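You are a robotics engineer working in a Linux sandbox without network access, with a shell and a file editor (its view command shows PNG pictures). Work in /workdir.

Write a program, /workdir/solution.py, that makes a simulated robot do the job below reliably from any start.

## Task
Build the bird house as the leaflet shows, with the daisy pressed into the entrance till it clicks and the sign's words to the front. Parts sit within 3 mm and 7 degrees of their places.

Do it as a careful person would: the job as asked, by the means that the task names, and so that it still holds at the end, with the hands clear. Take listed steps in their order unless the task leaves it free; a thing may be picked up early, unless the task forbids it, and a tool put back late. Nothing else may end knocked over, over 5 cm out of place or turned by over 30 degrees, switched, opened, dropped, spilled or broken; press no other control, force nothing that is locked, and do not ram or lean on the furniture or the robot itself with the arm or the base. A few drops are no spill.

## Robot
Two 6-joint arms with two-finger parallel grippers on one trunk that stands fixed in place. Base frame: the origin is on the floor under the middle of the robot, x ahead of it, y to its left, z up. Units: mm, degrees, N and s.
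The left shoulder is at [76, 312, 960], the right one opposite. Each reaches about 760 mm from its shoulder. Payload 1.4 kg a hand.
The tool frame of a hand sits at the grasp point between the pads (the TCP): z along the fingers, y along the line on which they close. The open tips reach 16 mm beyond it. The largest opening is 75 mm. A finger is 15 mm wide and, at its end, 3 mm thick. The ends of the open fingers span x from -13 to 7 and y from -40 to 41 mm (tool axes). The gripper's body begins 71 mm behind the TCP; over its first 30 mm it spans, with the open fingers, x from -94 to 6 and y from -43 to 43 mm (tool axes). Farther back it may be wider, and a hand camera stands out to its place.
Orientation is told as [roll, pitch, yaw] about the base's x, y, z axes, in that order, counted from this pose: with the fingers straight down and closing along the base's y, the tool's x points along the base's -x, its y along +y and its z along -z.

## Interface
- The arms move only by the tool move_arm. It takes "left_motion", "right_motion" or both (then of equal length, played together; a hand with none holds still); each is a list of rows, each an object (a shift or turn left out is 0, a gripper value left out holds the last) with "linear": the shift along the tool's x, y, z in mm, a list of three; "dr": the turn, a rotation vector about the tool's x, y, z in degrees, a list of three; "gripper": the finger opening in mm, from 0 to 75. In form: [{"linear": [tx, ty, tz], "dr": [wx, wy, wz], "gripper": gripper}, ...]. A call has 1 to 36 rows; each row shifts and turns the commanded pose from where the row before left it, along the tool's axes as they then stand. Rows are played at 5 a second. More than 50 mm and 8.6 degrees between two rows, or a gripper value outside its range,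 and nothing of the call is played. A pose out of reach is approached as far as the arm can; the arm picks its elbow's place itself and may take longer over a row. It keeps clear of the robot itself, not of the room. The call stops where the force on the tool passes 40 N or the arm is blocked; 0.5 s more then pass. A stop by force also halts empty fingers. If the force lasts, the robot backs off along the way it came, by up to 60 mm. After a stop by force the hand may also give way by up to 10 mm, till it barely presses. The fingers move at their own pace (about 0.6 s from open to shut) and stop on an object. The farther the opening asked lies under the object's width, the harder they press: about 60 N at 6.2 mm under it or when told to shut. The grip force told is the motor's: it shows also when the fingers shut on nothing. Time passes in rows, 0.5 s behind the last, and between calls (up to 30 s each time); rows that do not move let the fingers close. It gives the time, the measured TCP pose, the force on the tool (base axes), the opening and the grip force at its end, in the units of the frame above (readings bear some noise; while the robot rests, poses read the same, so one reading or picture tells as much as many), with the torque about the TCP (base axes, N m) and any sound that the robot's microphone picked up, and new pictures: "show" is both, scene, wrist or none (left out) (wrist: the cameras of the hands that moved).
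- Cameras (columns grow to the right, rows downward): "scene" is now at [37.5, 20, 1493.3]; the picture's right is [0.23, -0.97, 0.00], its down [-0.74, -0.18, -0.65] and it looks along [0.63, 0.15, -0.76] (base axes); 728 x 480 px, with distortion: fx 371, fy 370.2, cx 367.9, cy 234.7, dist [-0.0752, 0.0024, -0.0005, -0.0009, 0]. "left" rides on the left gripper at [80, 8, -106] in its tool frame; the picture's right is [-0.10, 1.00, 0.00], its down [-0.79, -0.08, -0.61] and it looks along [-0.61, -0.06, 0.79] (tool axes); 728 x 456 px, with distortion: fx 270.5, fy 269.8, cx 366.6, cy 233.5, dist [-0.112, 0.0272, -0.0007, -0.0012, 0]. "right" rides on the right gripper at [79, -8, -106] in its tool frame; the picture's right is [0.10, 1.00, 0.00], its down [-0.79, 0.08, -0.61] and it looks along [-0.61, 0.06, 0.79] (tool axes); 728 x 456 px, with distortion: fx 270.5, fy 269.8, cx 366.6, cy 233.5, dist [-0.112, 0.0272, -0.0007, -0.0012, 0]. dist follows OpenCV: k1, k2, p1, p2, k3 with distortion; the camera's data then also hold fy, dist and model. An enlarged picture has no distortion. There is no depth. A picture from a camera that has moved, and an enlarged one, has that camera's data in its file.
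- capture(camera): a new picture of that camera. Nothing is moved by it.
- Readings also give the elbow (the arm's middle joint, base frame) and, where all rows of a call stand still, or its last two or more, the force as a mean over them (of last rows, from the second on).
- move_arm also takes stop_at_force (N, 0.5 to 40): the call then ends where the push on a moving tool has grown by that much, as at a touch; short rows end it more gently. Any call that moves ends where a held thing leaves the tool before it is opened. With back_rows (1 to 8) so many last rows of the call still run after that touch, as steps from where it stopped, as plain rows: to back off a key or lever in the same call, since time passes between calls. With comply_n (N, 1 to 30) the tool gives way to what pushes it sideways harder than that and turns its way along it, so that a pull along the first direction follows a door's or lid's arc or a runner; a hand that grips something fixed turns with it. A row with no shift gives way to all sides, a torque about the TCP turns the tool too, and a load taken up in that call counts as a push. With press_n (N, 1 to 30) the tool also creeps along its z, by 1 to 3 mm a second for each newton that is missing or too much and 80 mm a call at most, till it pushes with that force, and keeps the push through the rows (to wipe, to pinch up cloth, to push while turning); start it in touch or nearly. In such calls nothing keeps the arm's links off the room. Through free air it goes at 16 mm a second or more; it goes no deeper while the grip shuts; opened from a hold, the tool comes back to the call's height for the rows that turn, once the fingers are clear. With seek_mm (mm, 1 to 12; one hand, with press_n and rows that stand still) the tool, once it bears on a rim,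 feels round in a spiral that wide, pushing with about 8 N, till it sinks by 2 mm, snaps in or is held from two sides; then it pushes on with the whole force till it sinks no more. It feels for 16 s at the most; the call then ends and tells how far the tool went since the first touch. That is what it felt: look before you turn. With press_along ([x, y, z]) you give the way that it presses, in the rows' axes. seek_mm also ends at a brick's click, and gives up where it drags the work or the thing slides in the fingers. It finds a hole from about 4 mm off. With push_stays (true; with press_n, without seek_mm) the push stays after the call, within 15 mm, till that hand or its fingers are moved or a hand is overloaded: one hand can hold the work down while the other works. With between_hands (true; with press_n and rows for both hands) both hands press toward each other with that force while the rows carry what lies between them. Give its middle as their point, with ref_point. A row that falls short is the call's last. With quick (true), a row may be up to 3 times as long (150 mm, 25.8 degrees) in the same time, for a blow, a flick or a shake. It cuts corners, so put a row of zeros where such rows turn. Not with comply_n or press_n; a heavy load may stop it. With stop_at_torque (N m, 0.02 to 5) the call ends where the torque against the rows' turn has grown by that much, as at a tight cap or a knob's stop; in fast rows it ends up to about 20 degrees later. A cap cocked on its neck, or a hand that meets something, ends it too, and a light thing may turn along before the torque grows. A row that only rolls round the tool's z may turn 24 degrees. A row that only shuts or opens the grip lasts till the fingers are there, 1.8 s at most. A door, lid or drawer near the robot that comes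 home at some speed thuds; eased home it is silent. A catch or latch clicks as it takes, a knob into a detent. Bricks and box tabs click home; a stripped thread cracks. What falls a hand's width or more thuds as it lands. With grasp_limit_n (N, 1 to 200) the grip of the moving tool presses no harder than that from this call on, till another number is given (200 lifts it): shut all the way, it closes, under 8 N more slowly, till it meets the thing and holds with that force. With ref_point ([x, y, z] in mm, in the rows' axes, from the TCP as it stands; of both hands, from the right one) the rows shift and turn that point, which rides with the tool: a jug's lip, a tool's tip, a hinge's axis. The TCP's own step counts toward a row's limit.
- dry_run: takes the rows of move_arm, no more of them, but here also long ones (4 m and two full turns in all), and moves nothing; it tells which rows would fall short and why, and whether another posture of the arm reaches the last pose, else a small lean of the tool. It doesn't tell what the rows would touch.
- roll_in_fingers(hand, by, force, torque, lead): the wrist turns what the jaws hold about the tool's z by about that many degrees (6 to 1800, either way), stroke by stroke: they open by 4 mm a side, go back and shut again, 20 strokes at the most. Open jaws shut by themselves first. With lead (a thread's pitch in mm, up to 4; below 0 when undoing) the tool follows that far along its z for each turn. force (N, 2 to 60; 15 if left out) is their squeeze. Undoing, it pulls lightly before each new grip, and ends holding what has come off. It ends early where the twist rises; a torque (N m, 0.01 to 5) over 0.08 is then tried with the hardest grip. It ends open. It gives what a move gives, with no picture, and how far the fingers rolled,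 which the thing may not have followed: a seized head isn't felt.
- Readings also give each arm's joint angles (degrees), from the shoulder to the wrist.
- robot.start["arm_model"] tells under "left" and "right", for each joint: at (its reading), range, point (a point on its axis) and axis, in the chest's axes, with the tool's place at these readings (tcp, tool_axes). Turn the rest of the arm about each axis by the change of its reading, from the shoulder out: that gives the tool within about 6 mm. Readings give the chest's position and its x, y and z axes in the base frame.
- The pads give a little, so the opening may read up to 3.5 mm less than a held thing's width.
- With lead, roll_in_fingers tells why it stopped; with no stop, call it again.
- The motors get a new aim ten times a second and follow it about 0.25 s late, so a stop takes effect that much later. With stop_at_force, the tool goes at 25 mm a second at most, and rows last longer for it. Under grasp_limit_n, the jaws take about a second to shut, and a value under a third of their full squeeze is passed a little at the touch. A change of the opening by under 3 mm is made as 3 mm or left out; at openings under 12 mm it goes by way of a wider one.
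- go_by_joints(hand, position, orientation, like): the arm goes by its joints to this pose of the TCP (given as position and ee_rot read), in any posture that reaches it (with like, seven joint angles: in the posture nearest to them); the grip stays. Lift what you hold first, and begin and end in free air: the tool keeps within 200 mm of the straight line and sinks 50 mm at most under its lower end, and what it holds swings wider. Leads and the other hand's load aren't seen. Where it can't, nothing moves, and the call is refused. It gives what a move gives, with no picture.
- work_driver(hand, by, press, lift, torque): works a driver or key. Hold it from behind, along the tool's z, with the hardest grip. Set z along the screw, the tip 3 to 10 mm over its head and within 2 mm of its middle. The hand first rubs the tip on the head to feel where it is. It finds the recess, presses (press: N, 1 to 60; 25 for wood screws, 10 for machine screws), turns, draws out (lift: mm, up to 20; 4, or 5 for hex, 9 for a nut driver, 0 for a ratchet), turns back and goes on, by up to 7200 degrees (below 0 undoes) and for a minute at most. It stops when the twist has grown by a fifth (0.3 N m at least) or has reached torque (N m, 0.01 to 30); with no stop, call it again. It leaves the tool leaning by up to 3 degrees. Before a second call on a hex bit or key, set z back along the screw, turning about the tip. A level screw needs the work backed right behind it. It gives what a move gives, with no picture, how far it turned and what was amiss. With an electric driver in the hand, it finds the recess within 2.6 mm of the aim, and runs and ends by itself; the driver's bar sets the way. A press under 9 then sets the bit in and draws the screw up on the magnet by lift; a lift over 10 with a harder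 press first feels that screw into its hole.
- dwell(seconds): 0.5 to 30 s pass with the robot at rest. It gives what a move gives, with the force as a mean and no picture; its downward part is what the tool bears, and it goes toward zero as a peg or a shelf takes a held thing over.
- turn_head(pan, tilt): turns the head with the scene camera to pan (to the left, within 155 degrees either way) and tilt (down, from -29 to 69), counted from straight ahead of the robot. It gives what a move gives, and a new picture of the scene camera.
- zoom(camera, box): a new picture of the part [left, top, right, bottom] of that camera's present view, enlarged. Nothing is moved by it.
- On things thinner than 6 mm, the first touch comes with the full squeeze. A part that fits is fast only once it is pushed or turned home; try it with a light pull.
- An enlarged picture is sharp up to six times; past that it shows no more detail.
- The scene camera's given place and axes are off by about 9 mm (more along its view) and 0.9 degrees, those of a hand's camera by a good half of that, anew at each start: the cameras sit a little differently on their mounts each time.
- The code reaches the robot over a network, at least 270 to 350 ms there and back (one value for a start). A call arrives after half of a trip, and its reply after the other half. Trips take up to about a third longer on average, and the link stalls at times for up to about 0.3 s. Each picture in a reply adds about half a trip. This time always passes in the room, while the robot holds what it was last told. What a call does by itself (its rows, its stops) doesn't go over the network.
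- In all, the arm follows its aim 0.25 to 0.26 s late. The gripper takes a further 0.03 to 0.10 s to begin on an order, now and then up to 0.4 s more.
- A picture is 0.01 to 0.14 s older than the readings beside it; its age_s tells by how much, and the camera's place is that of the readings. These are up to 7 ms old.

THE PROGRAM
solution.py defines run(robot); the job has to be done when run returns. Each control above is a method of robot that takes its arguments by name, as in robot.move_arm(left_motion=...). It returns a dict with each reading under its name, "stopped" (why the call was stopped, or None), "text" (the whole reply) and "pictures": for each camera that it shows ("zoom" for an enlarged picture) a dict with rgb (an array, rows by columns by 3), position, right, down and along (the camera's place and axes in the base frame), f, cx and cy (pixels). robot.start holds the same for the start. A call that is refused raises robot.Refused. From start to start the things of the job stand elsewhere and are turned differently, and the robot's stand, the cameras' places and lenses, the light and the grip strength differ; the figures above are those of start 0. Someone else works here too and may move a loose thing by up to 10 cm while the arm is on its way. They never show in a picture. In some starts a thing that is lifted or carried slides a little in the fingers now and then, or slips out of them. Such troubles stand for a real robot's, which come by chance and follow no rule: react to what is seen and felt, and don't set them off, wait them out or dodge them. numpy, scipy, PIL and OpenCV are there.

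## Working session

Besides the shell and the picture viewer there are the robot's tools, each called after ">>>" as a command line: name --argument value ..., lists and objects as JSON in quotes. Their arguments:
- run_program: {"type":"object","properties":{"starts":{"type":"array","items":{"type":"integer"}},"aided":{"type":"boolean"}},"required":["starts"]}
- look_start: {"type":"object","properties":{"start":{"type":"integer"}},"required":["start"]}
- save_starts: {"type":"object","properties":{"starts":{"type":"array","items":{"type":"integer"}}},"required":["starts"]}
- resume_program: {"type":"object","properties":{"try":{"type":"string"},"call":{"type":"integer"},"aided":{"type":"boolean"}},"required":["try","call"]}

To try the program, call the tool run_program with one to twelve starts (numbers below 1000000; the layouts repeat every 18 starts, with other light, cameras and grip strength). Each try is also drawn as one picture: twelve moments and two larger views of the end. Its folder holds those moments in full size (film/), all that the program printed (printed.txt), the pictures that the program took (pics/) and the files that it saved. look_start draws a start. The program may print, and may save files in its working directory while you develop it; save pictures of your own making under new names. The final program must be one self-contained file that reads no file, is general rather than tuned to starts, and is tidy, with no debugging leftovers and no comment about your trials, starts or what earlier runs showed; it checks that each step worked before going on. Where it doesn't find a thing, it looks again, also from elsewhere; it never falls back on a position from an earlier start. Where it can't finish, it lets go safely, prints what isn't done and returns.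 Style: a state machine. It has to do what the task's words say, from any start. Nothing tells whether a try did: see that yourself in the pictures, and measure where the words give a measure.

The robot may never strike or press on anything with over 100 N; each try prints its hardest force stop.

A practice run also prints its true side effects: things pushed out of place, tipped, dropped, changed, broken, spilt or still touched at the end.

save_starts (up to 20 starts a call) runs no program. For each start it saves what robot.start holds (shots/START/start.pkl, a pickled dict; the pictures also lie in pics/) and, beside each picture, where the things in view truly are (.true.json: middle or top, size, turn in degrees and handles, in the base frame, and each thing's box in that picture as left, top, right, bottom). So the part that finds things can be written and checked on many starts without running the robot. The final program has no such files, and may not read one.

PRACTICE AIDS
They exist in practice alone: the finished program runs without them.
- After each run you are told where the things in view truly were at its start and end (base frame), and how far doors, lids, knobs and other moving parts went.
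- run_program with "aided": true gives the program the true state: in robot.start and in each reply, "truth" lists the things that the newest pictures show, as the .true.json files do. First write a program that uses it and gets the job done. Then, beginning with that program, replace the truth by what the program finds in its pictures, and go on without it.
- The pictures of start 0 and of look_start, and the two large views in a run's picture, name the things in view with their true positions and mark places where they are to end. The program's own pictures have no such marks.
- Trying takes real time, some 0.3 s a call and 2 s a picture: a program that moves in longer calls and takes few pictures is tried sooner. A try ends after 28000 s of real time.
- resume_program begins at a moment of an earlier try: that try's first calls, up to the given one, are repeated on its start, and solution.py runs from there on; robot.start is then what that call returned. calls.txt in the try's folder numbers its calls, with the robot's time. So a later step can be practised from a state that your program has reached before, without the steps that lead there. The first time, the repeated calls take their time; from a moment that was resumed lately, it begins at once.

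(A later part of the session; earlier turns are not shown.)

```bash
cd /workdir; ls; wc -l src/*.py; cat src/c_parts.py
```

```text
__pycache__
bak
dev
dry.sh
mk.sh
pics
runs
shots
solution.py
sp.sh
src
start0
   233 src/a_geometry.py
   243 src/b_vision.py
   196 src/c_parts.py
   305 src/d_arm.py
   205 src/e_plan.py
   387 src/f_scene.py
   483 src/g_hand.py
   206 src/h_job.py
  2258 total


# ---------------------------------------------------------------- the kit
# Each part has x to its right and y to its back, and its origin where it bears on what carries it.

def mirrored(half):
    """A whole outline from its right half, which is listed from the bottom up."""
    return list(half) + [(-x, z) for x, z in half[::-1] if x]


def peg(width, thick, length, taper=0.8):
    return slab(mirrored([(width / 2 - taper, -length), (width / 2, 2.5 - length), (width / 2, 0)]), thick)


def on_faces(outline, thick):
    return [mark(outline, side * thick / 2, UPRIGHT) for side in (-1, 1)]


POST_HOLES = [(42, 64), (-42, 64), (42, -20), (-42, -20)]
PLATE = Shape([block(200, 160, -16, 0)],
              [mark(rectangle(13, 13, x, y), 0) for x, y in POST_HOLES]
              + [mark(rectangle(41, 5, x, -68), 0) for x in (-60, 60)] + [mark(rectangle(9, 5, -73.5, -46), 0)]
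              + [mark(oval(24, 13, x, y, 20), 0) for x, y in ((2, -38), (-2, -54), (2, -70))])

POST_SIDE = np.array([(10, -10, 0), (10, -2.6, 0), (5.7, -2.6, 0), (5.7, 2.6, 0), (10, 2.6, 0)])
POST = Shape([Prism(np.concatenate([apply(turn(Z * 90 * k), POST_SIDE)[:, :2] for k in range(4)]), 0, 100),
              peg(12, 12, 11)], (), 2.5)
WALL = Shape([slab(mirrored([(34, 0), (35.5, 3), (35.5, 97), (34, 100)]), 4)], (), 2.5)
GABLE_OUTLINE = mirrored([(34, 0), (35.5, 3), (35.5, 119), (0, 154)])
GABLE = Shape([slab(GABLE_OUTLINE, 4)], (), 2.5)
ENTRANCE_HEIGHT = 84
ENTRANCE = Shape([slab(GABLE_OUTLINE, 4)],
                 [rim for size in (25, 28, 39) for rim in on_faces(oval(size, size, 0, ENTRANCE_HEIGHT), 4)], 2.5)
PICKET = np.array(mirrored([(5, 0), (5, 33), (0, 40)]))
FENCE = Shape([slab(PICKET + (x, 0), 5) for x in (-24, -8, 8, 24)]
              + [block(64, 4, low, low + 7) for low in (0, 20)] + [peg(40, 4, 11)], (), 1.5)
SIGN = Shape([peg(8, 4, 11.5), block(15, 11, 0, 4), block(12, 4, 4, 46), slab(oval(48, 32, 0, 60), 6)], (), 1.5)
BIRD = Shape([Prism(oval(4, 4, corners=16), -11.5, -10), Prism(oval(6, 6, corners=16), -10, 0),
              Prism(oval(12, 12, corners=16), 0, 3.6, fillet=0.3), slab(oval(30, 22, 0, 13.9), 14, fillet=2),
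              slab(oval(14, 14, 11.4, 26.7), 12, fillet=1.2),
              slab([(17.5, 24.1), (25.5, 26.5), (17.5, 29.3)], 4, fillet=0.3),
              slab([(-12.4, 12.9), (-7.4, 20.1), (-23.2, 31.3), (-28.3, 24.1)], 6, fillet=0.8)],
             on_faces(oval(2.4, 2.4, 12.9, 28.6, 8), 12), 1.2)
PETAL = oval(16, 12.4, 19.3, 0, 16)
DAISY = Shape([Prism(ring(24, 17), -9, 0), Prism(ring(30, 17), 0, 15)]
              + [Prism(PETAL, 0, 3, turn(Z * 45 * k)) for k in range(8)], (), 1.5)
ROOF_SLOPE = [(0, 0), (66, -66), (69.5, -62.5), (3.5, 3.5)]
ROOF = Shape([slab(ROOF_SLOPE, 120), slab([(-x, z) for x, z in ROOF_SLOPE[::-1]], 120), block(14, 122, 2, 26),
              block(12, 78, -17.5, -4)], [mark(rectangle(6.7, 6.7), 26)])

BOARD = Shape([block(280, 300, -6, 0)], (), 6)
TABLE_TOP, BOARD_TOP, PLATE_TOP = 750.0, 756.0, 766.0

# Colours, as the two contrasts of View.tones less those of the table.
LAWN, BROWN, GREEN, WHITE = (0.47, 0.17), (-0.39, 0.32), (0.2, 0.14), (0.03, -0.09)
PINK, BLUE, YELLOW = (-0.3, 0.0), (0.6, -0.5), (-0.22, 0.8)


@dataclasses.dataclass(eq=False)
class Grasp:
    """The hand's pose in a part's frame, and the part's width between the fingers; low ones touch the table."""
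    hand: np.ndarray
    width: float
    tilt: float = 0.0
    cost: float = 0.0
    low: bool = False


def grasps(point, closing, width, depth=6.0, cost=0.0, turns=(0, 180), tilts=range(-120, 121, 10)):
    """Ways for the hand to hold a point of a part, at many tilts; closing is the heading of the closing line."""
    return [Grasp(tool_pose(point, closing - 90 + flip, tilt) @ shift(0, 0, -depth), width, tilt, cost)
            for flip in turns for tilt in tilts]


def tip_grasps(point, width, thick, cost, turns=(0, 180)):
    """Ways to hold a part across its width with the fingers' corners alone, as it lies on one of its faces."""
    found = []
    for flip, side, slant in itertools.product(turns, (-1, 1), range(-50, 51, 10)):
        tilt, down = side * (90 - slant), apply(turn(Z * (flip - 90)), side * X)
        hand = tool_pose(point, flip - 90, tilt) @ shift(side * 3.5 * np.sign(slant), 0, -13.5)
        lowest = ((apply(hand, [(-6, 0, 16), (6, 0, 16)]) - point) @ down).max()
        found.append(Grasp(shift(down * (thick / 2 - 1.7 - lowest)) @ hand, width, tilt, cost, True))
    return found


def ranked(holds, tilt, leeway=30):
    """The grasps, with a cost for straying from a tilt, best first."""
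    return sorted((dataclasses.replace(g, cost=g.cost + (abs(g.tilt - tilt) / leeway) ** 1.5) for g in holds),
                  key=lambda g: g.cost)


def hull(*solids):
    return Shape(solids, (), 9)


def lying(height, middle, sides=(90, -90)):
    """A part's poses on its faces, about the point of the table under its middle."""
    return [shift(0, 0, height) @ turn(X * side) @ shift(0, 0, -middle) for side in sides]


class Kind:
    """A kind of part.

    shape, solid: its look and its rough solid; patch: the part of it that has the colour. twins: in how many turns about its z it is the same.
    rests: its poses on a flat top. mouth: its points that first meet its place, sink mm before it is home.
    slack: how far these may be off in x and y. wobble: how far it may sit off its place (mm and degrees).
    tilt: the hand's tilt that suits it best.
    """

    def __init__(self, name, shape, solid, colour, twins, rests, mouth, sink, slack, wobble, holds, tilt=25,
                 patch=None, rolls=False):
        self.rolls = rolls
        self.name, self.shape, self.solid, self.colour, self.rests = name, shape, solid, colour, rests
        self.mouth, self.sink, self.slack, self.wobble = np.array(mouth, float), sink, np.array(slack), wobble
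        self.twins = [turn(Z * 360 * k / twins) for k in range(twins)]
        self.grasps = ranked(holds, tilt)
        self.balls = np.c_[solid.points, np.zeros(len(solid.points))]
        self.patch = solid if patch is None else hull(*shape.solids[patch])


PEG_WOBBLE, PANEL_WOBBLE = (0.5, 0.5, 0.5, 1, 1, 3), (0.8, 0.6, 0.5, 1, 0.8, 1)
PANEL_MOUTH = [(-34, 0, 0), (34, 0, 0)]
GABLE_SOLID = hull(slab(mirrored([(35.5, 0), (35.5, 119), (0, 154)]), 4))


def gable_grasps(turns):
    return (grasps((0, 0, 126), 90, 4, turns=turns) + grasps((0, 0, 112), 90, 4, 6, 0.2, turns)
            + grasps((0, 0, 112), 0, 71, 9, 1.5, turns) + tip_grasps((0, 0, 112), 71, 4, 4, turns))


A_POST = Kind("post", POST, hull(block(20, 20, 0, 100), block(12, 12, -11, 0)), WHITE, 4,
              lying(10, 50, (90,)) + [shift(0, 0, 11)], [(0, 0, -11)], 11, (0.5, 0.5), PEG_WOBBLE,
              grasps((0, 0, 80), 90, 20, 3, turns=(0,)) + grasps((0, 0, 80), 90, 20, 11, 2, (0,)))
A_WALL = Kind("side wall", WALL, hull(block(71, 4, 0, 100)), GREEN, 2,
              lying(2, 50, (90,)), PANEL_MOUTH, 100, (1.3, 0.45), PANEL_WOBBLE,
              grasps((0, 0, 82), 90, 4, turns=(0,)) + grasps((0, 0, 89), 90, 4, 6, 0.4, (0,))
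              + grasps((-12, 0, 87), 90, 4, 6, 0.8) + tip_grasps((0, 0, 85), 71, 4, 4, (0,)))
A_GABLE = Kind("plain gable", GABLE, GABLE_SOLID, GREEN, 2,
               lying(2, 70, (90,)), PANEL_MOUTH, 100, (1.3, 0.45), PANEL_WOBBLE, gable_grasps((0,)))
AN_ENTRANCE = Kind("entrance gable", ENTRANCE, GABLE_SOLID, GREEN, 1,
                   lying(2, 70), PANEL_MOUTH, 100, (1.3, 0.45), PANEL_WOBBLE, gable_grasps((0, 180)))
A_DAISY = Kind("daisy", DAISY, hull(Prism(oval(24, 24, corners=8), -9, 0), Prism(oval(55, 55, corners=12), 0, 2),
                                    Prism(oval(30, 30, corners=24), 0, 15)), YELLOW, 8,
               [shift(0, 0, 9), shift(0, 0, 15) @ turn(X * 180)], [(0, 0, -9)], 9, (0.5, 0.5), PEG_WOBBLE,
               [g for closing in (0, 15, 30) for g in grasps((0, 0, 9.7), closing, 30, 12, turns=(0,))], 0,
               slice(1, 2), True)
A_SIGN = Kind("sign", SIGN, hull(block(8, 4, -11.5, 0), block(15, 11, 0, 4), block(12, 4, 4, 46),
                                 slab(oval(48, 32, 0, 60, 12), 6)), PINK, 1,
              lying(4.3, 35), [(0, 0, -11.5)], 11.5, (0.7, 0.4), PEG_WOBBLE,
              grasps((0, 0, 60), 90, 6, 6, 1) + grasps((-12, 0, 63), 90, 6, 6, 1.2) + grasps((0, 0, 60), 0, 48, 5)
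              + tip_grasps((0, 0, 60), 48, 6, 4), patch=slice(3, 4))
A_FENCE = Kind("fence", FENCE, hull(block(64, 5, 0, 27), block(58, 5, 27, 40), block(40, 4, -11, 0)), WHITE, 2,
               lying(2.5, 15, (90,)), [(-19, 0, -11), (19, 0, -11)], 11, (0.7, 0.4), (0.5, 0.5, 0.5, 2, 0.5, 1),
               grasps((0, 0, 24), 90, 5, 6, 0.5, (0,)) + grasps((0, 0, 23.5), 0, 64, 7, 0, (0,), range(-60, 61, 5))
               + [g for x in (12, 22) for g in grasps((x, 0, 26), 90, 5, 8, 0.5 + x / 40)]
               + tip_grasps((0, 0, 23.5), 64, 5, 4, (0,)))
A_ROOF = Kind("roof", ROOF, hull(*ROOF.solids), WHITE, 2,
              [shift(0, 0, 66)], [(0, -39, -17.5), (0, 39, -17.5)], 17.5, (2.0, 0.7), (1, 1, 1, 1.5, 2, 1.5),
              grasps((0, 0, 13), 0, 14, 11, turns=(0,)))
A_BIRD = Kind("bird", BIRD, hull(block(6, 6, -11, 0), block(12, 12, 0, 4), slab(oval(30, 21, 0, 14, 8), 14),
                                 block(14, 12, 20, 34, 12), block(53, 6, 22, 30, -1)), BLUE, 1,
              [shift(0, 0, 11.5)] + lying(7, 14), [(0, 0, -11.5)], 11.5, (0.5, 0.5), (0.5, 0.5, 0.5, 2, 2, 4),
              grasps((0, 0, 15), 90, 14, 8) + grasps((-1.2, 0, 25.5), 0, 53, 7, 1.0)
              + tip_grasps((-1.2, 0, 25.5), 53, 14, 2), patch=slice(3, 7), rolls=True)

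STEADYING = ranked(grasps((0, 0, 131), 90, 4), 70, 15)

# The leaflet's steps: each part, its place on the plate, and the earlier steps whose parts guide it there.
Step = collections.namedtuple("Step", "kind slot guides")
STEPS = [Step(A_POST, shift(x, y, 0), ()) for x, y in POST_HOLES] + [
    Step(A_WALL, standing(42, 22, 0, 90), (2, 0)), Step(A_WALL, standing(-42, 22, 0, 90), (3, 1)),
    Step(A_GABLE, shift(0, 64, 0), (1, 0)), Step(AN_ENTRANCE, shift(0, -20, 0), (3, 2)),
    Step(A_DAISY, shift(0, -22, ENTRANCE_HEIGHT) @ UPRIGHT, (7,)), Step(A_SIGN, shift(-73.5, -46, 0), ()),
    Step(A_FENCE, shift(-60, -68, 0), ()), Step(A_FENCE, shift(60, -68, 0), ()),
    Step(A_ROOF, shift(0, 22, 154), (7, 6)), Step(A_BIRD, shift(0, 22, 180), (12,))]

# The holders on the two boards: the part that each carries, its place, its hole's width and depth, and its height.
HOLDERS = {"left": [(A_POST, (x, -110, 12), (13, 13, 12)) for x in (105, 35, -35, -105)]
           + [(A_WALL, (x, -20, 0), (73, 5, 20)) for x in (65, -65)]
           + [(A_GABLE, (-65, 90, 0), (73, 5, 20)), (AN_ENTRANCE, (65, 90, 0), (73, 5, 20))],
           "right": [(A_SIGN, (95, -30, 12), (9, 5, 12)), (A_BIRD, (100, 85, 12), (6.4, 6.4, 12))]
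           + [(A_FENCE, (x, -110, 12), (41, 5, 12)) for x in (-85, 15)]}


def holder(place, size):
    (x, y, _), (w, d, h) = place, size
    return Shape([block(w + 12, d + 12, 0, h, x, y)],
                 [mark(rectangle(w, d, x, y), h), mark(rectangle(w + 12.2, d + 12.2, x, y), 0.1)], 1.5)


def board(holders):
    shapes = [holder(place, size) for _, place, size in holders]
    return Shape(BOARD.solids + [shape.solids[0] for shape in shapes], sum((shape.marks for shape in shapes), []), 5)


BOARDS = {side: board(holders) for side, holders in HOLDERS.items()}
```

```bash
cd /workdir; cat src/d_arm.py src/e_plan.py
```

```text
# ---------------------------------------------------------------- arms

JOINTS = [0, 1, 3, 4, 5, 6]
STIFFNESS = np.array([80, 80, 80, 15, 10, 10])  # N m per radian
FINEST = 5.0  # pixels per mm, beyond which no picture is enlarged
STAND_CORNER = np.array([142, 423, 894])
BODY_BALLS = np.array([(x, y, z, 11) for x in np.linspace(-87, -1, 6) for y in np.linspace(-36, 36, 5)
                       for z in (-68, -94)]
                      + [(-44, 0, -120, 50), (-44, 0, -160, 55), (90, 0, -118, 28), (60, 0, -122, 16),
                         (30, 0, -125, 16)])


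def placed(balls, poses):
    """Balls (x, y, z, radius) at each of several poses."""
    poses = np.array(poses).reshape(-1, 4, 4)
    centres = balls[:, :3] @ poses[:, :3, :3].swapaxes(1, 2) + poses[:, None, :3, 3]
    return np.concatenate([centres, np.broadcast_to(balls[:, 3:], centres.shape[:2] + (1,))], 2)


def with_forearm(balls, tools, points):
    """A hand's balls and those of its forearm, for tool poses and the joints' points that go with them."""
    share = np.linspace(0, 1, 5)[:, None]
    forearm = points[:, 2:3] * (1 - share) + points[:, 3:4] * share
    return np.concatenate([placed(balls, tools), np.concatenate([forearm, np.full((len(tools), 5, 1), 52)], 2)], 1)


class Chain:
    """The joints of one arm."""

    def __init__(self, model, chest):
        self.rest = np.array(model["at"])[JOINTS]
        self.range = np.array(model["range"])[JOINTS]
        self.points = np.array(model["point"])[JOINTS] + chest
        self.axes = unit(np.array(model["axis"])[JOINTS])
        self.tool = frame(Rotation.from_matrix(np.array(model["tool_axes"]).T).as_matrix(), model["tcp"] + chest)
        self.skews = np.array([np.cross(np.eye(3), axis) for axis in self.axes])
        self.squares = self.skews @ self.skews

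    def forward(self, joints):
        """Tool poses, and the joints' points and axes, for rows of joint angles."""
        angles = np.radians(joints - self.rest)[..., None, None]
        turns = np.eye(3) + np.sin(angles) * self.skews + (1 - np.cos(angles)) * self.squares
        links = np.tile(np.eye(4), (len(joints), 6, 1, 1))
        links[..., :3, :3] = turns
        links[..., :3, 3] = self.points - np.einsum("njab,jb->nja", turns, self.points)
        for k in range(1, 6):
            links[:, k] = links[:, k - 1] @ links[:, k]
        points = np.einsum("njab,jb->nja", links[..., :3, :3], self.points) + links[..., :3, 3]
        return links[:, 5] @ self.tool, points, np.einsum("njab,jb->nja", links[..., :3, :3], self.axes)

    def solve(self, poses):
        """Joint angles for tool poses, and how far each misses its pose."""
        poses = np.array(poses).reshape(-1, 4, 4)
        side = self.axes[0, 2]
        away = poses[:, :3, 3] - self.points[0]
        heading = np.degrees(np.arctan2(away[:, 1], away[:, 0]))
        twist = wrap(np.degrees(np.arctan2(-poses[:, 0, 1], poses[:, 1, 1])) - heading)
        joints = np.tile([0.0, 50.0, 75.0, 35.0, 90.0, 0.0], (len(poses), 1))
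        joints[:, 0], joints[:, 5] = side * heading, -side * twist
        for _ in range(16):
            tools, points, axes = self.forward(joints)
            miss = np.c_[poses[:, :3, 3] - tools[:, :3, 3],
                         200 * Rotation.from_matrix(poses[:, :3, :3] @ tools[:, :3, :3].swapaxes(1, 2)).as_rotvec()]
            if norm(miss).max() < 0.05:
                break
            slopes = np.concatenate([np.cross(axes, tools[:, None, :3, 3] - points), 200 * axes], 2)
            step = np.degrees(np.linalg.solve(slopes @ slopes.swapaxes(1, 2) + 40 * np.eye(6),
                                              slopes @ miss[..., None]))[..., 0]
            joints += step * np.minimum(1, 25 / (np.abs(step).max(1, keepdims=True) + 1e-9))
        return joints, norm(miss)

    def room(self, joints):
        """What is left to the ends of the joints' ways, to the stretched arm and to the robot's own stand."""
        balls = with_forearm(BODY_BALLS, *self.forward(joints)[:2])
        to_stand = norm((np.abs(balls[..., :3]) - STAND_CORNER).clip(0)) - balls[..., 3] - 10
        return np.c_[joints - self.range[:, 0], self.range[:, 1] - joints, (joints[:, 2] - 15) / 2, to_stand].min(1)

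    def raised(self, joints, lift, fold=0):
        """A higher posture, and with fold one that is nearer to the shoulder."""
        return (joints + (0, -lift - fold, fold, lift, 0, 0)).clip(*(self.range + (5, -5)).T)


SIDEWAYS = frame(np.array([Y, Z, X]).T)
FINGER_FACE = np.array([(0.6, 14.7), (2.55, 14.7), (7.7, -12.7), (22.15, -46.5), (0.6, -46.5)])
FINGER_MARKS = {side: Shape([], [mark(FINGER_FACE * (side, 1), 6.0, SIDEWAYS)], 1.0) for side in (-1, 1)}
FINGER_PROFILE = np.array([(-0.7, 17), (3.5, 17), (9, -12), (24.5, -47), (26, -62), (1, -62)])
FINGER_BLADE = np.array([(7, 17), (-7, 17), (-52, -33), (-88, -55), (-88, -62), (7, -62)])
FINGERS = {side: Shape([Prism(FINGER_PROFILE * (side, 1), -6, 7, SIDEWAYS), slab(FINGER_BLADE, 4, 1.5 * side)], (), 50)
           for side in (-1, 1)}
PALM = Shape([block(102, 90, -90, -59, -43)], (), 50)


def finger_rim(points):
    return (points[:, 2] > -45) & ((np.abs(points[:, 1]) > 1) | (points[:, 2] > 14.6))


class Arm:
    """One arm with its hand and camera. It learns where the hand truly is from what that camera sees.

    The unknowns are six joint offsets, six joint gains, a shift of the shoulder and a shift and turn of the tool.
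    """

    SPREAD = np.r_[1.3, 1, 1, 3, 3, 3, [0.5] * 6, 12, 12, 4, [2.5] * 3, [0.4] * 3]
    NOISE = np.r_[[0.9] * 3, [0.18] * 3]

    def __init__(self, link, name):
        start = link.robot.start
        self.link, self.name, self.side = link, name, 1 if name == "left" else -1
        self.chain = Chain(start["arm_model"][name], np.array(start["chest position"]))
        self.shoulder = self.chain.points[0]
        self.lens = View(start["pictures"][name])
        self.mount = inv(self.read) @ self.lens.pose
        self.errors, self.covariance = np.zeros(len(self.SPREAD)), np.diag(self.SPREAD ** 2)
        self.aim = self.read

    def reading(self, key):
        return self.link.latest[f"{self.name}_{key}"]

    @property
    def read(self):
        angles = Rotation.from_euler("xyz", self.reading("ee_rot"), degrees=True)
        return frame(angles.as_matrix(), self.reading("position")) @ DOWN

    @property
    def joints(self):
        return np.array(self.reading("joint angles"))[JOINTS]

    @property
    def gap(self):
        return self.reading("finger_gap")

    @property
    def force(self):
        return np.array(self.reading("force"))

    @property
    def pose(self):
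        return self.model(self.read, self.joints, self.errors)

    @property
    def lag(self):
        """Where the aim lies, seen from the hand."""
        return inv(self.read) @ self.aim

    def bent(self, joints, errors):
        return joints + errors[:6] + errors[6:12] * (joints - (0, 40, 70, 50, 90, 0)) / 50

    def model(self, read, joints, errors):
        plain, true = self.chain.forward(np.array([joints, self.bent(joints, errors)]))[0]
        return shift(errors[12:15]) @ true @ inv(plain) @ read @ nudge(errors[15:])

    def forward(self, joints):
        """True tool poses, and the joints' points and axes, for rows of joint readings."""
        tools, points, axes = self.chain.forward(self.bent(joints, self.errors))
        return shift(self.errors[12:15]) @ tools @ nudge(self.errors[15:]), points + self.errors[12:15], axes

    def solve(self, goals):
        """Joint readings for true poses, and for each the room that the arm has left there."""
        joints, miss = self.chain.solve(shift(-self.errors[12:15]) @ np.array(goals) @ inv(nudge(self.errors[15:])))
        joints = 2 * joints - self.bent(joints, self.errors)
        return joints, np.where(miss < 1, self.chain.room(joints), -20 - miss)

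    def reads_for(self, goals):
        """The readings at which the hand is truly at the goals."""
        joints = self.solve(goals)[0]
        return [read @ inv(self.model(read, q, self.errors)) @ goal
                for goal, q, read in zip(goals, joints, self.chain.forward(joints)[0])]

    def strain(self, force, point=None):
        """The lead of the aim at which the soft joints exert a force (through a point) and no twist."""
        joints = self.joints
        tools, points, axes = self.forward(joints[None])
        levers = ((tools[0, :3, 3] if point is None else point) - points[0]) / 1000
        bend = np.degrees(np.cross(axes[0], levers) @ force / STIFFNESS)
        here, there = self.chain.forward(np.array([joints, joints + bend]))[0]
        return inv(here) @ there

    def learn(self, pose, doubt=1.0):
        """Takes in that the hand has been seen at this pose; the doubt scales the noise of that sighting."""
        read, joints = self.read, self.joints
        for _ in range(2):
            guess = self.model(read, joints, self.errors)
            slopes = np.array([offset(guess, self.model(read, joints, self.errors + step)) / 0.1
                               for step in np.eye(len(self.errors)) * 0.1]).T
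            spread = slopes @ self.covariance @ slopes.T + np.diag(2 * (doubt * self.NOISE) ** 2)
            gain = self.covariance @ slopes.T @ np.linalg.inv(spread)
            self.errors = self.errors + gain @ offset(guess, pose)
            self.covariance = self.covariance - gain @ slopes @ self.covariance
        self.covariance += np.diag((0.02 * self.SPREAD) ** 2)

    def cover(self, pose=np.eye(4)):
        """What of the hand may hide things from its camera."""
        return [(FINGERS[s], pose @ shift(0, s * self.gap / 2, 0)) for s in (-1, 1)] + [(PALM, pose)]

    def sees(self, pose, points):
        """Which points lie in the camera's view while the hand is at a pose."""
        return self.lens.inside(self.lens.pixels(apply(inv(pose @ self.mount), points)), 14)

    def picture(self, points=None, margin=12):
        """A picture, placed in the tool's frame; enlarged so that it holds the points (in that frame) if given."""
        if points is None:
            view = self.link.capture(self.name)
        else:
            view = self.link.enlarge(self.name, self.lens, apply(inv(self.mount), points), margin)
        view.pose = self.mount
        return view

    def calibrate(self):
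        """Finds where the camera sits on the hand, from the outline of the fingers at two openings."""
        items, given = [], self.mount
        for opening in (20, 75):
            self.grip(opening)
            view = self.picture([(6, y, z) for y in (-45, 45) for z in (16, -30)])
            items += [(view, FINGER_MARKS[s], lambda v, at=shift(0, s * self.gap / 2, 0):
                       given @ inv(nudge(v)) @ inv(given) @ at, (), finger_rim) for s in (-1, 1)]
        fit = Fit(items, [5, 5, 8, 0.4, 0.4, 0.4])
        fit.search(grid((11, 0.6), (11, 0.6), (18, 1.5), None, None, None), 2.4).refine((12, 8, 5, 3, 2, 2))
        if fit.support > 0.5:
            self.mount = given @ nudge(fit.value)
        return fit.support > 0.5

    def rows(self, reads, speed):
        """Rows that take the aim through poses, starting and ending gently."""
        poses = [self.aim] + list(reads)
        lengths = [max(norm(d[:3]) / speed, norm(d[3:]) / min(7.5, speed / 3.5), 1e-6)
                   for d in map(offset, poses[:-1], poses[1:])]
        counts = np.maximum(1, np.ceil(lengths)).astype(int)
        steps = []
        for k, count in enumerate(counts):
            marks = list(np.arange(1, count + 1) / count)
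            if k == 0 and lengths[k] > 0.9:
                marks.insert(0, 0.35 / count)
            if k == len(counts) - 1 and lengths[k] > 0.9:
                marks.insert(-1, 1 - 0.3 / count)
            steps += [between(poses[k], poses[k + 1], share) for share in marks]
        return steps

    def motion(self, steps):
        return [{"linear": d[:3].tolist(), "dr": d[3:].tolist()} for d in map(offset, [self.aim] + steps, steps)]

    def play(self, steps, opening=None, **options):
        """Takes the aim through these poses, one to a row where it can. Tells whether nothing stopped it."""
        steps = [between(a, b, (k + 1) / count) for a, b in zip([self.aim] + steps, steps)
                 for count in [1 + int(max(norm(offset(a, b).reshape(2, 3)) / (48, 8.3)))] for k in range(count)]
        for first in range(0, len(steps), 36):
            part = steps[first:first + 36]
            rows = self.motion(part)
            if opening is not None:
                rows[0]["gripper"] = float(opening)
            reply = self.link.call("move_arm", **{f"{self.name}_motion": rows}, **options)
            cut = reply["stopped"] is not None or "out of reach" in reply["text"]
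            self.aim = self.read if cut else part[-1]
            if cut:
                return False
        return True

    def grip(self, opening, **options):
        self.play([self.aim], opening, **options)

    def go(self, *goals, speed=30, lag=np.eye(4), **options):
        """Moves through true poses, allowing for a lag."""
        return self.play(self.rows([read @ lag for read in self.reads_for(goals)], speed), **options)

    def settle(self, goal, within=1.0):
        """Corrects the aim until the hand is at the goal."""
        wanted = self.reads_for([goal])[0]
        for _ in range(5):
            miss = offset(self.read, wanted)
            if norm(miss[:3]) < within and norm(miss[3:]) < within:
                return
            self.play(self.rows([self.aim @ nudge(miss * (1.0 if norm(miss[:3]) > 3 else 0.75))], 10))


class Link:
    """The line to the robot; it keeps the latest readings."""

    def __init__(self, robot):
        self.robot, self.latest = robot, dict(robot.start)

    def call(self, control, **arguments):
        try:
            reply = getattr(self.robot, control)(**arguments)
        except self.robot.Refused as refusal:
            raise Trouble(f"the robot refused a call ({refusal})") from refusal
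        if "left_position" in reply:
            self.latest = reply
        return reply

    def capture(self, camera):
        return View(self.call("capture", camera=camera)["pictures"][camera])

    def enlarge(self, camera, lens, points, margin):
        """An enlarged picture that holds the points, which are given in the camera's axes."""
        pixels = lens.pixels(points)
        size = np.array([lens.width, lens.height])
        low, high = (pixels.min(0) - margin).clip(0, size), (pixels.max(0) + margin).clip(0, size)
        finest = lens.focal[0] / max(np.median(points[:, 2]), 100) / FINEST
        half = size * max(((high - low) / size).max(), 1 / 6, finest) / 2
        if half[0] > 0.42 * size[0]:
            return self.capture(camera)
        middle = ((low + high) / 2).clip(half, size - half)
        box = [int(round(v)) for v in (*(middle - half), *(middle + half))]
        return View(self.call("zoom", camera=camera, box=box)["pictures"]["zoom"])


# ---------------------------------------------------------------- planning clear moves

def finger_balls():
    """Small balls (x, y, z, radius) over both faces of the finger that closes from +y."""
    rows = []
    for z in (16, 12, 7, 1, -6, -14, -23, -33, -45, -57):
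        back = np.interp(z, (-55, -33, 16), (-88, -52, -6))
        thick = np.interp(z, (-60, -46, -12, 16), (24, 22, 7.7, 2.5))
        margin = np.interp(z, (-50, 16), (3, 1))
        for x in np.linspace(back, 6, 3 + int((6 - back) / 14)):
            rows += [(x, 0, z, 1), (x, thick, z, margin)]
    return np.array(rows)


FINGER_BALLS = finger_balls()
TABLE = hull(block(2000, 2400, 700, TABLE_TOP, 800)), np.eye(4)
STAND = hull(block(*2 * STAND_CORNER[:2], 600, STAND_CORNER[2]))
# The leaflet on its stand, the nail lamp and the plants, from the middle between the two boards.
CUSHION = np.sign(oval(2, 2, corners=16)) * np.abs(oval(2, 2, corners=16)) ** 0.5
SCENERY = hull(Prism([(190, TABLE_TOP), (420, TABLE_TOP), (300, 1040)], -220, 230, UPRIGHT),
               Prism(CUSHION * (93, 106) + (146, -578), TABLE_TOP, 795),
               Prism(CUSHION * (83, 90) + (148, -578), 795, 843),
               block(400, 900, TABLE_TOP, 1050, 540, -700))


def hand_balls(opening):
    finger = FINGER_BALLS + (0, opening / 2, 0, 0)
    return np.concatenate([finger, finger * (1, -1, 1, 1), BODY_BALLS])


def arm_balls(arm, joints, balls):
    """The hand's balls and those of the forearm, for rows of joint readings."""
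    return with_forearm(balls, *arm.forward(np.reshape(joints, (-1, 6)))[:2])


class Room:
    """What stands in the way: shapes at their poses, and the balls of the other arm."""

    FAR = 36.0

    def __init__(self, things, balls=None):
        self.solids, self.balls = [(solid, inv(pose)) for shape, pose in things for solid in shape.solids], balls

    def gap(self, balls):
        """For each row of balls the least distance to anything."""
        flat = balls.reshape(-1, 4)
        gap = np.full(len(flat), self.FAR)
        reach = flat[:, 3:] + self.FAR
        for solid, back in self.solids:
            p = apply(solid.back @ back, flat[:, :3])
            near = (p + reach > (*solid.outline.min(0), solid.low)) & (p - reach < (*solid.outline.max(0), solid.high))
            near = np.flatnonzero(near.all(1))
            if len(near):
                gap[near] = np.minimum(gap[near], solid.depth(apply(back, flat[near, :3])) - flat[near, 3])
        if self.balls is not None:
            for ball in self.balls:
                gap = np.minimum(gap, norm(flat[:, :3] - ball[:3]) - flat[:, 3] - ball[3])
        return gap.reshape(balls.shape[:-1]).min(-1)


def route(arm, goal, room, balls, margin=14.0):
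    """True poses that lead the hand clear to the goal, by way of raised postures where needed; or None."""
    (end,), (slack,) = arm.solve([goal])
    ends = np.array([arm.joints, end])
    end_gaps, end_places = room.gap(arm_balls(arm, ends, balls)), arm.forward(ends)[0][:, :3, 3]
    if slack < margin / 6 or end_gaps[1] < -4:
        return None
    legs, least_slack = {}, min(arm.chain.room(ends).min(), 2) - 1

    def leg(a, b):
        if (a, b) not in legs:
            steps = int(np.abs(np.subtract(a, b) * (3, 3, 2, 1.5, 1.5, 1)).max() / 7) + 2
            joints = np.linspace(a, b, steps)
            away = norm(arm.forward(joints)[0][:, None, :3, 3] - end_places)
            needed = np.minimum(margin, (end_gaps - 1.5 + 0.15 * away).min(1))
            free = arm.chain.room(joints).min() > least_slack
            legs[a, b] = joints[1:] if free and (room.gap(arm_balls(arm, joints, balls)) >= needed).all() else None
        return legs[a, b]

    def climbs(joints):
        """Chains of postures that lead up from one, straight at first or not, each with its cost."""
        (lifted,), (room_left,) = arm.solve(shift(0, 0, 50) @ arm.forward(joints[None])[0])
        for cost, chain in [(0, [joints]), (12, [joints, lifted])][:1 + (room_left > 2)]:
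            yield cost, list(map(tuple, chain))
            for lift, fold in itertools.product((4, 9, 15, 24, 35), (0, 18)):
                yield cost + lift + fold, list(map(tuple, chain + [arm.chain.raised(chain[-1], lift, fold)]))

    for _, stations in sorted((a + b, up + down[::-1]) for (a, up), (b, down) in itertools.product(*map(climbs, ends))):
        pairs = list(zip(stations, stations[1:]))
        if all(leg(*pair) is not None for pair in sorted(pairs, key=lambda pair: norm(np.subtract(*pair)))):
            return [pose for pair in pairs for pose in arm.forward(leg(*pair))[0]][:-1] + [goal]
    return None


Way = collections.namedtuple("Way", "cost part back")
Plan = collections.namedtuple("Plan", "cost arm grasp pick place goal")
PICK_PLAY, PLACE_PLAY, RISE, HOVER = 14, 8, 35, 18


def opening_for(grasp, play):
    return min(75, grasp.width + play)


def backs(hand, length=45.0):
    """The shifts by which an open hand may leave a part: along its fingers, more upward, or straight up."""
    return [unit(up * Z - hand[:3, 2]) * length for up in (0, 1.5, 50)]


@functools.cache
def usable_grasps(arm, kind):
    """The grasps at which the open hand is clear of the part itself, and its camera sees the mouth and beyond."""
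    own = Room([(kind.solid, np.eye(4))])
    return [g for g in kind.grasps if own.gap(placed(hand_balls(opening_for(g, PICK_PLAY)), g.hand))[0] > 0
            and arm.sees(g.hand, kind.mouth).all() and arm.sees(g.hand, kind.mouth - 20 * Z).any()]


def ways(arm, kind, chosen, pose, out, room, play, twins=None):
    """For each chosen grasp that works with the part at this pose, its best Way. The shift out frees the part."""
    options = [(grasp, pose @ twin) for grasp in chosen for twin in twins or kind.twins
               if (pose @ twin @ grasp.hand)[2, 2] < 0.4]
    if not options:
        return {}
    hands = np.array([part @ grasp.hand for grasp, part in options])
    joints, slack = arm.solve(hands)
    clear = (slack > 3) & (room.gap(arm_balls(arm, joints, BODY_BALLS)) > 0.5)
    options, hands = list(itertools.compress(options, clear)), hands[clear]
    if not options:
        return {}
    stations = np.array([[hand, shift(out / 2) @ hand, shift(out) @ hand]
                         + [shift(back * share) @ hand for back in backs(hand) for share in (0.3, 0.6, 1)]
                         for hand in hands])
    joints, slack = arm.solve(stations.reshape(-1, 4, 4))
    found = {}
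    for (grasp, part), hand, joints, slack in zip(options, hands, joints.reshape(-1, 12, 6), slack.reshape(-1, 12)):
        if slack[:3].min() < 3:
            continue
        balls = arm_balls(arm, joints, hand_balls(opening_for(grasp, play)))
        gap = room.gap(balls)
        gap[3:][Room([(kind.solid, part)]).gap(balls[3:]) <= 0] = 0
        for n, back in enumerate(backs(hand)):
            used = [0, 1, 2, 3 + 3 * n, 4 + 3 * n, 5 + 3 * n]
            if slack[used].min() > 3 and gap[used].min() > 0.5:
                cost = 8 / slack[used].min() + 4 / (1 + gap[used].min()) + 0.3 * abs(n - (grasp.width > 66))
                if grasp not in found or cost < found[grasp].cost:
                    found[grasp] = Way(cost, part, back)
    return found


def pick_ways(arm, part, chosen, room):
    """The ways in which the arm can take a part; of a part that it holds, the one in which it has it."""
    if part.held:
        return {arm.present_grasp(): Way(0, None, None)} if arm.part is part else {}
    return ways(arm, part.kind, chosen, part.pose, part.out, room, PICK_PLAY)


def place_ways(arm, kind, chosen, goal, room, play=PLACE_PLAY):
    return ways(arm, kind, chosen, goal.pose, goal.out, room, play)


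def best_plan(arm, picks, places, goal):
    return min((Plan(grasp.cost + picks[grasp].cost + places[grasp].cost + goal.cost, arm, grasp, picks[grasp],
                     places[grasp], goal) for grasp in picks if grasp in places), key=cost_of, default=None)


def cost_of(option):
    return np.inf if option is None else option.cost


def direct_plan(arms, part, goal, room):
    """The best way to take a part to its goal with one grasp; or None."""
    best = None
    for arm in arms:
        usable = usable_grasps(arm, part.kind)
        for first in range(0, 1 if part.held else len(usable), 16):
            if cost_of(best) < usable[first].cost + goal.cost + 1:
                break
            picks = pick_ways(arm, part, usable[first:first + 16], room)
            best = min(best, best_plan(arm, picks, place_ways(arm, part.kind, picks, goal, room), goal), key=cost_of)
    return best


def detour_plan(arms, part, goal, stops, room):
    """The first leg of a way to the goal on which the part is put down and taken anew, once or twice; or None."""
    def at(place, play):
        return {arm: place_ways(arm, part.kind, usable_grasps(arm, part.kind), place, room, play) for arm in arms}

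    def leg(picks, places, end):
        return min((best_plan(arm, picks[arm], places[arm], end) for arm in arms), key=cost_of)

    picks = {arm: pick_ways(arm, part, usable_grasps(arm, part.kind), room) for arm in arms}
    at_goal = at(goal, PLACE_PLAY)
    if not any(picks.values()) or not any(at_goal.values()):
        return None
    at_stops = [at(stop, PICK_PLAY) for stop in stops]
    firsts = [leg(picks, {arm: place_ways(arm, part.kind, picks[arm], stop, room) for arm in arms}
                  if part.held else found, stop) for stop, found in zip(stops, at_stops)]
    onward = [cost_of(leg(found, at_goal, goal)) for found in at_stops]
    totals = np.add(list(map(cost_of, firsts)), onward)
    if not np.isfinite(totals).any():
        totals = np.array([first.cost + min([cost_of(leg(found, other, stop)) + cost for stop, other, cost
                                             in zip(stops, at_stops, onward) if cost < np.inf], default=np.inf)
                           if first else np.inf for first, found in zip(firsts, at_stops)])
    return firsts[totals.argmin()]._replace(cost=totals.min()) if np.isfinite(totals).any() else None
```

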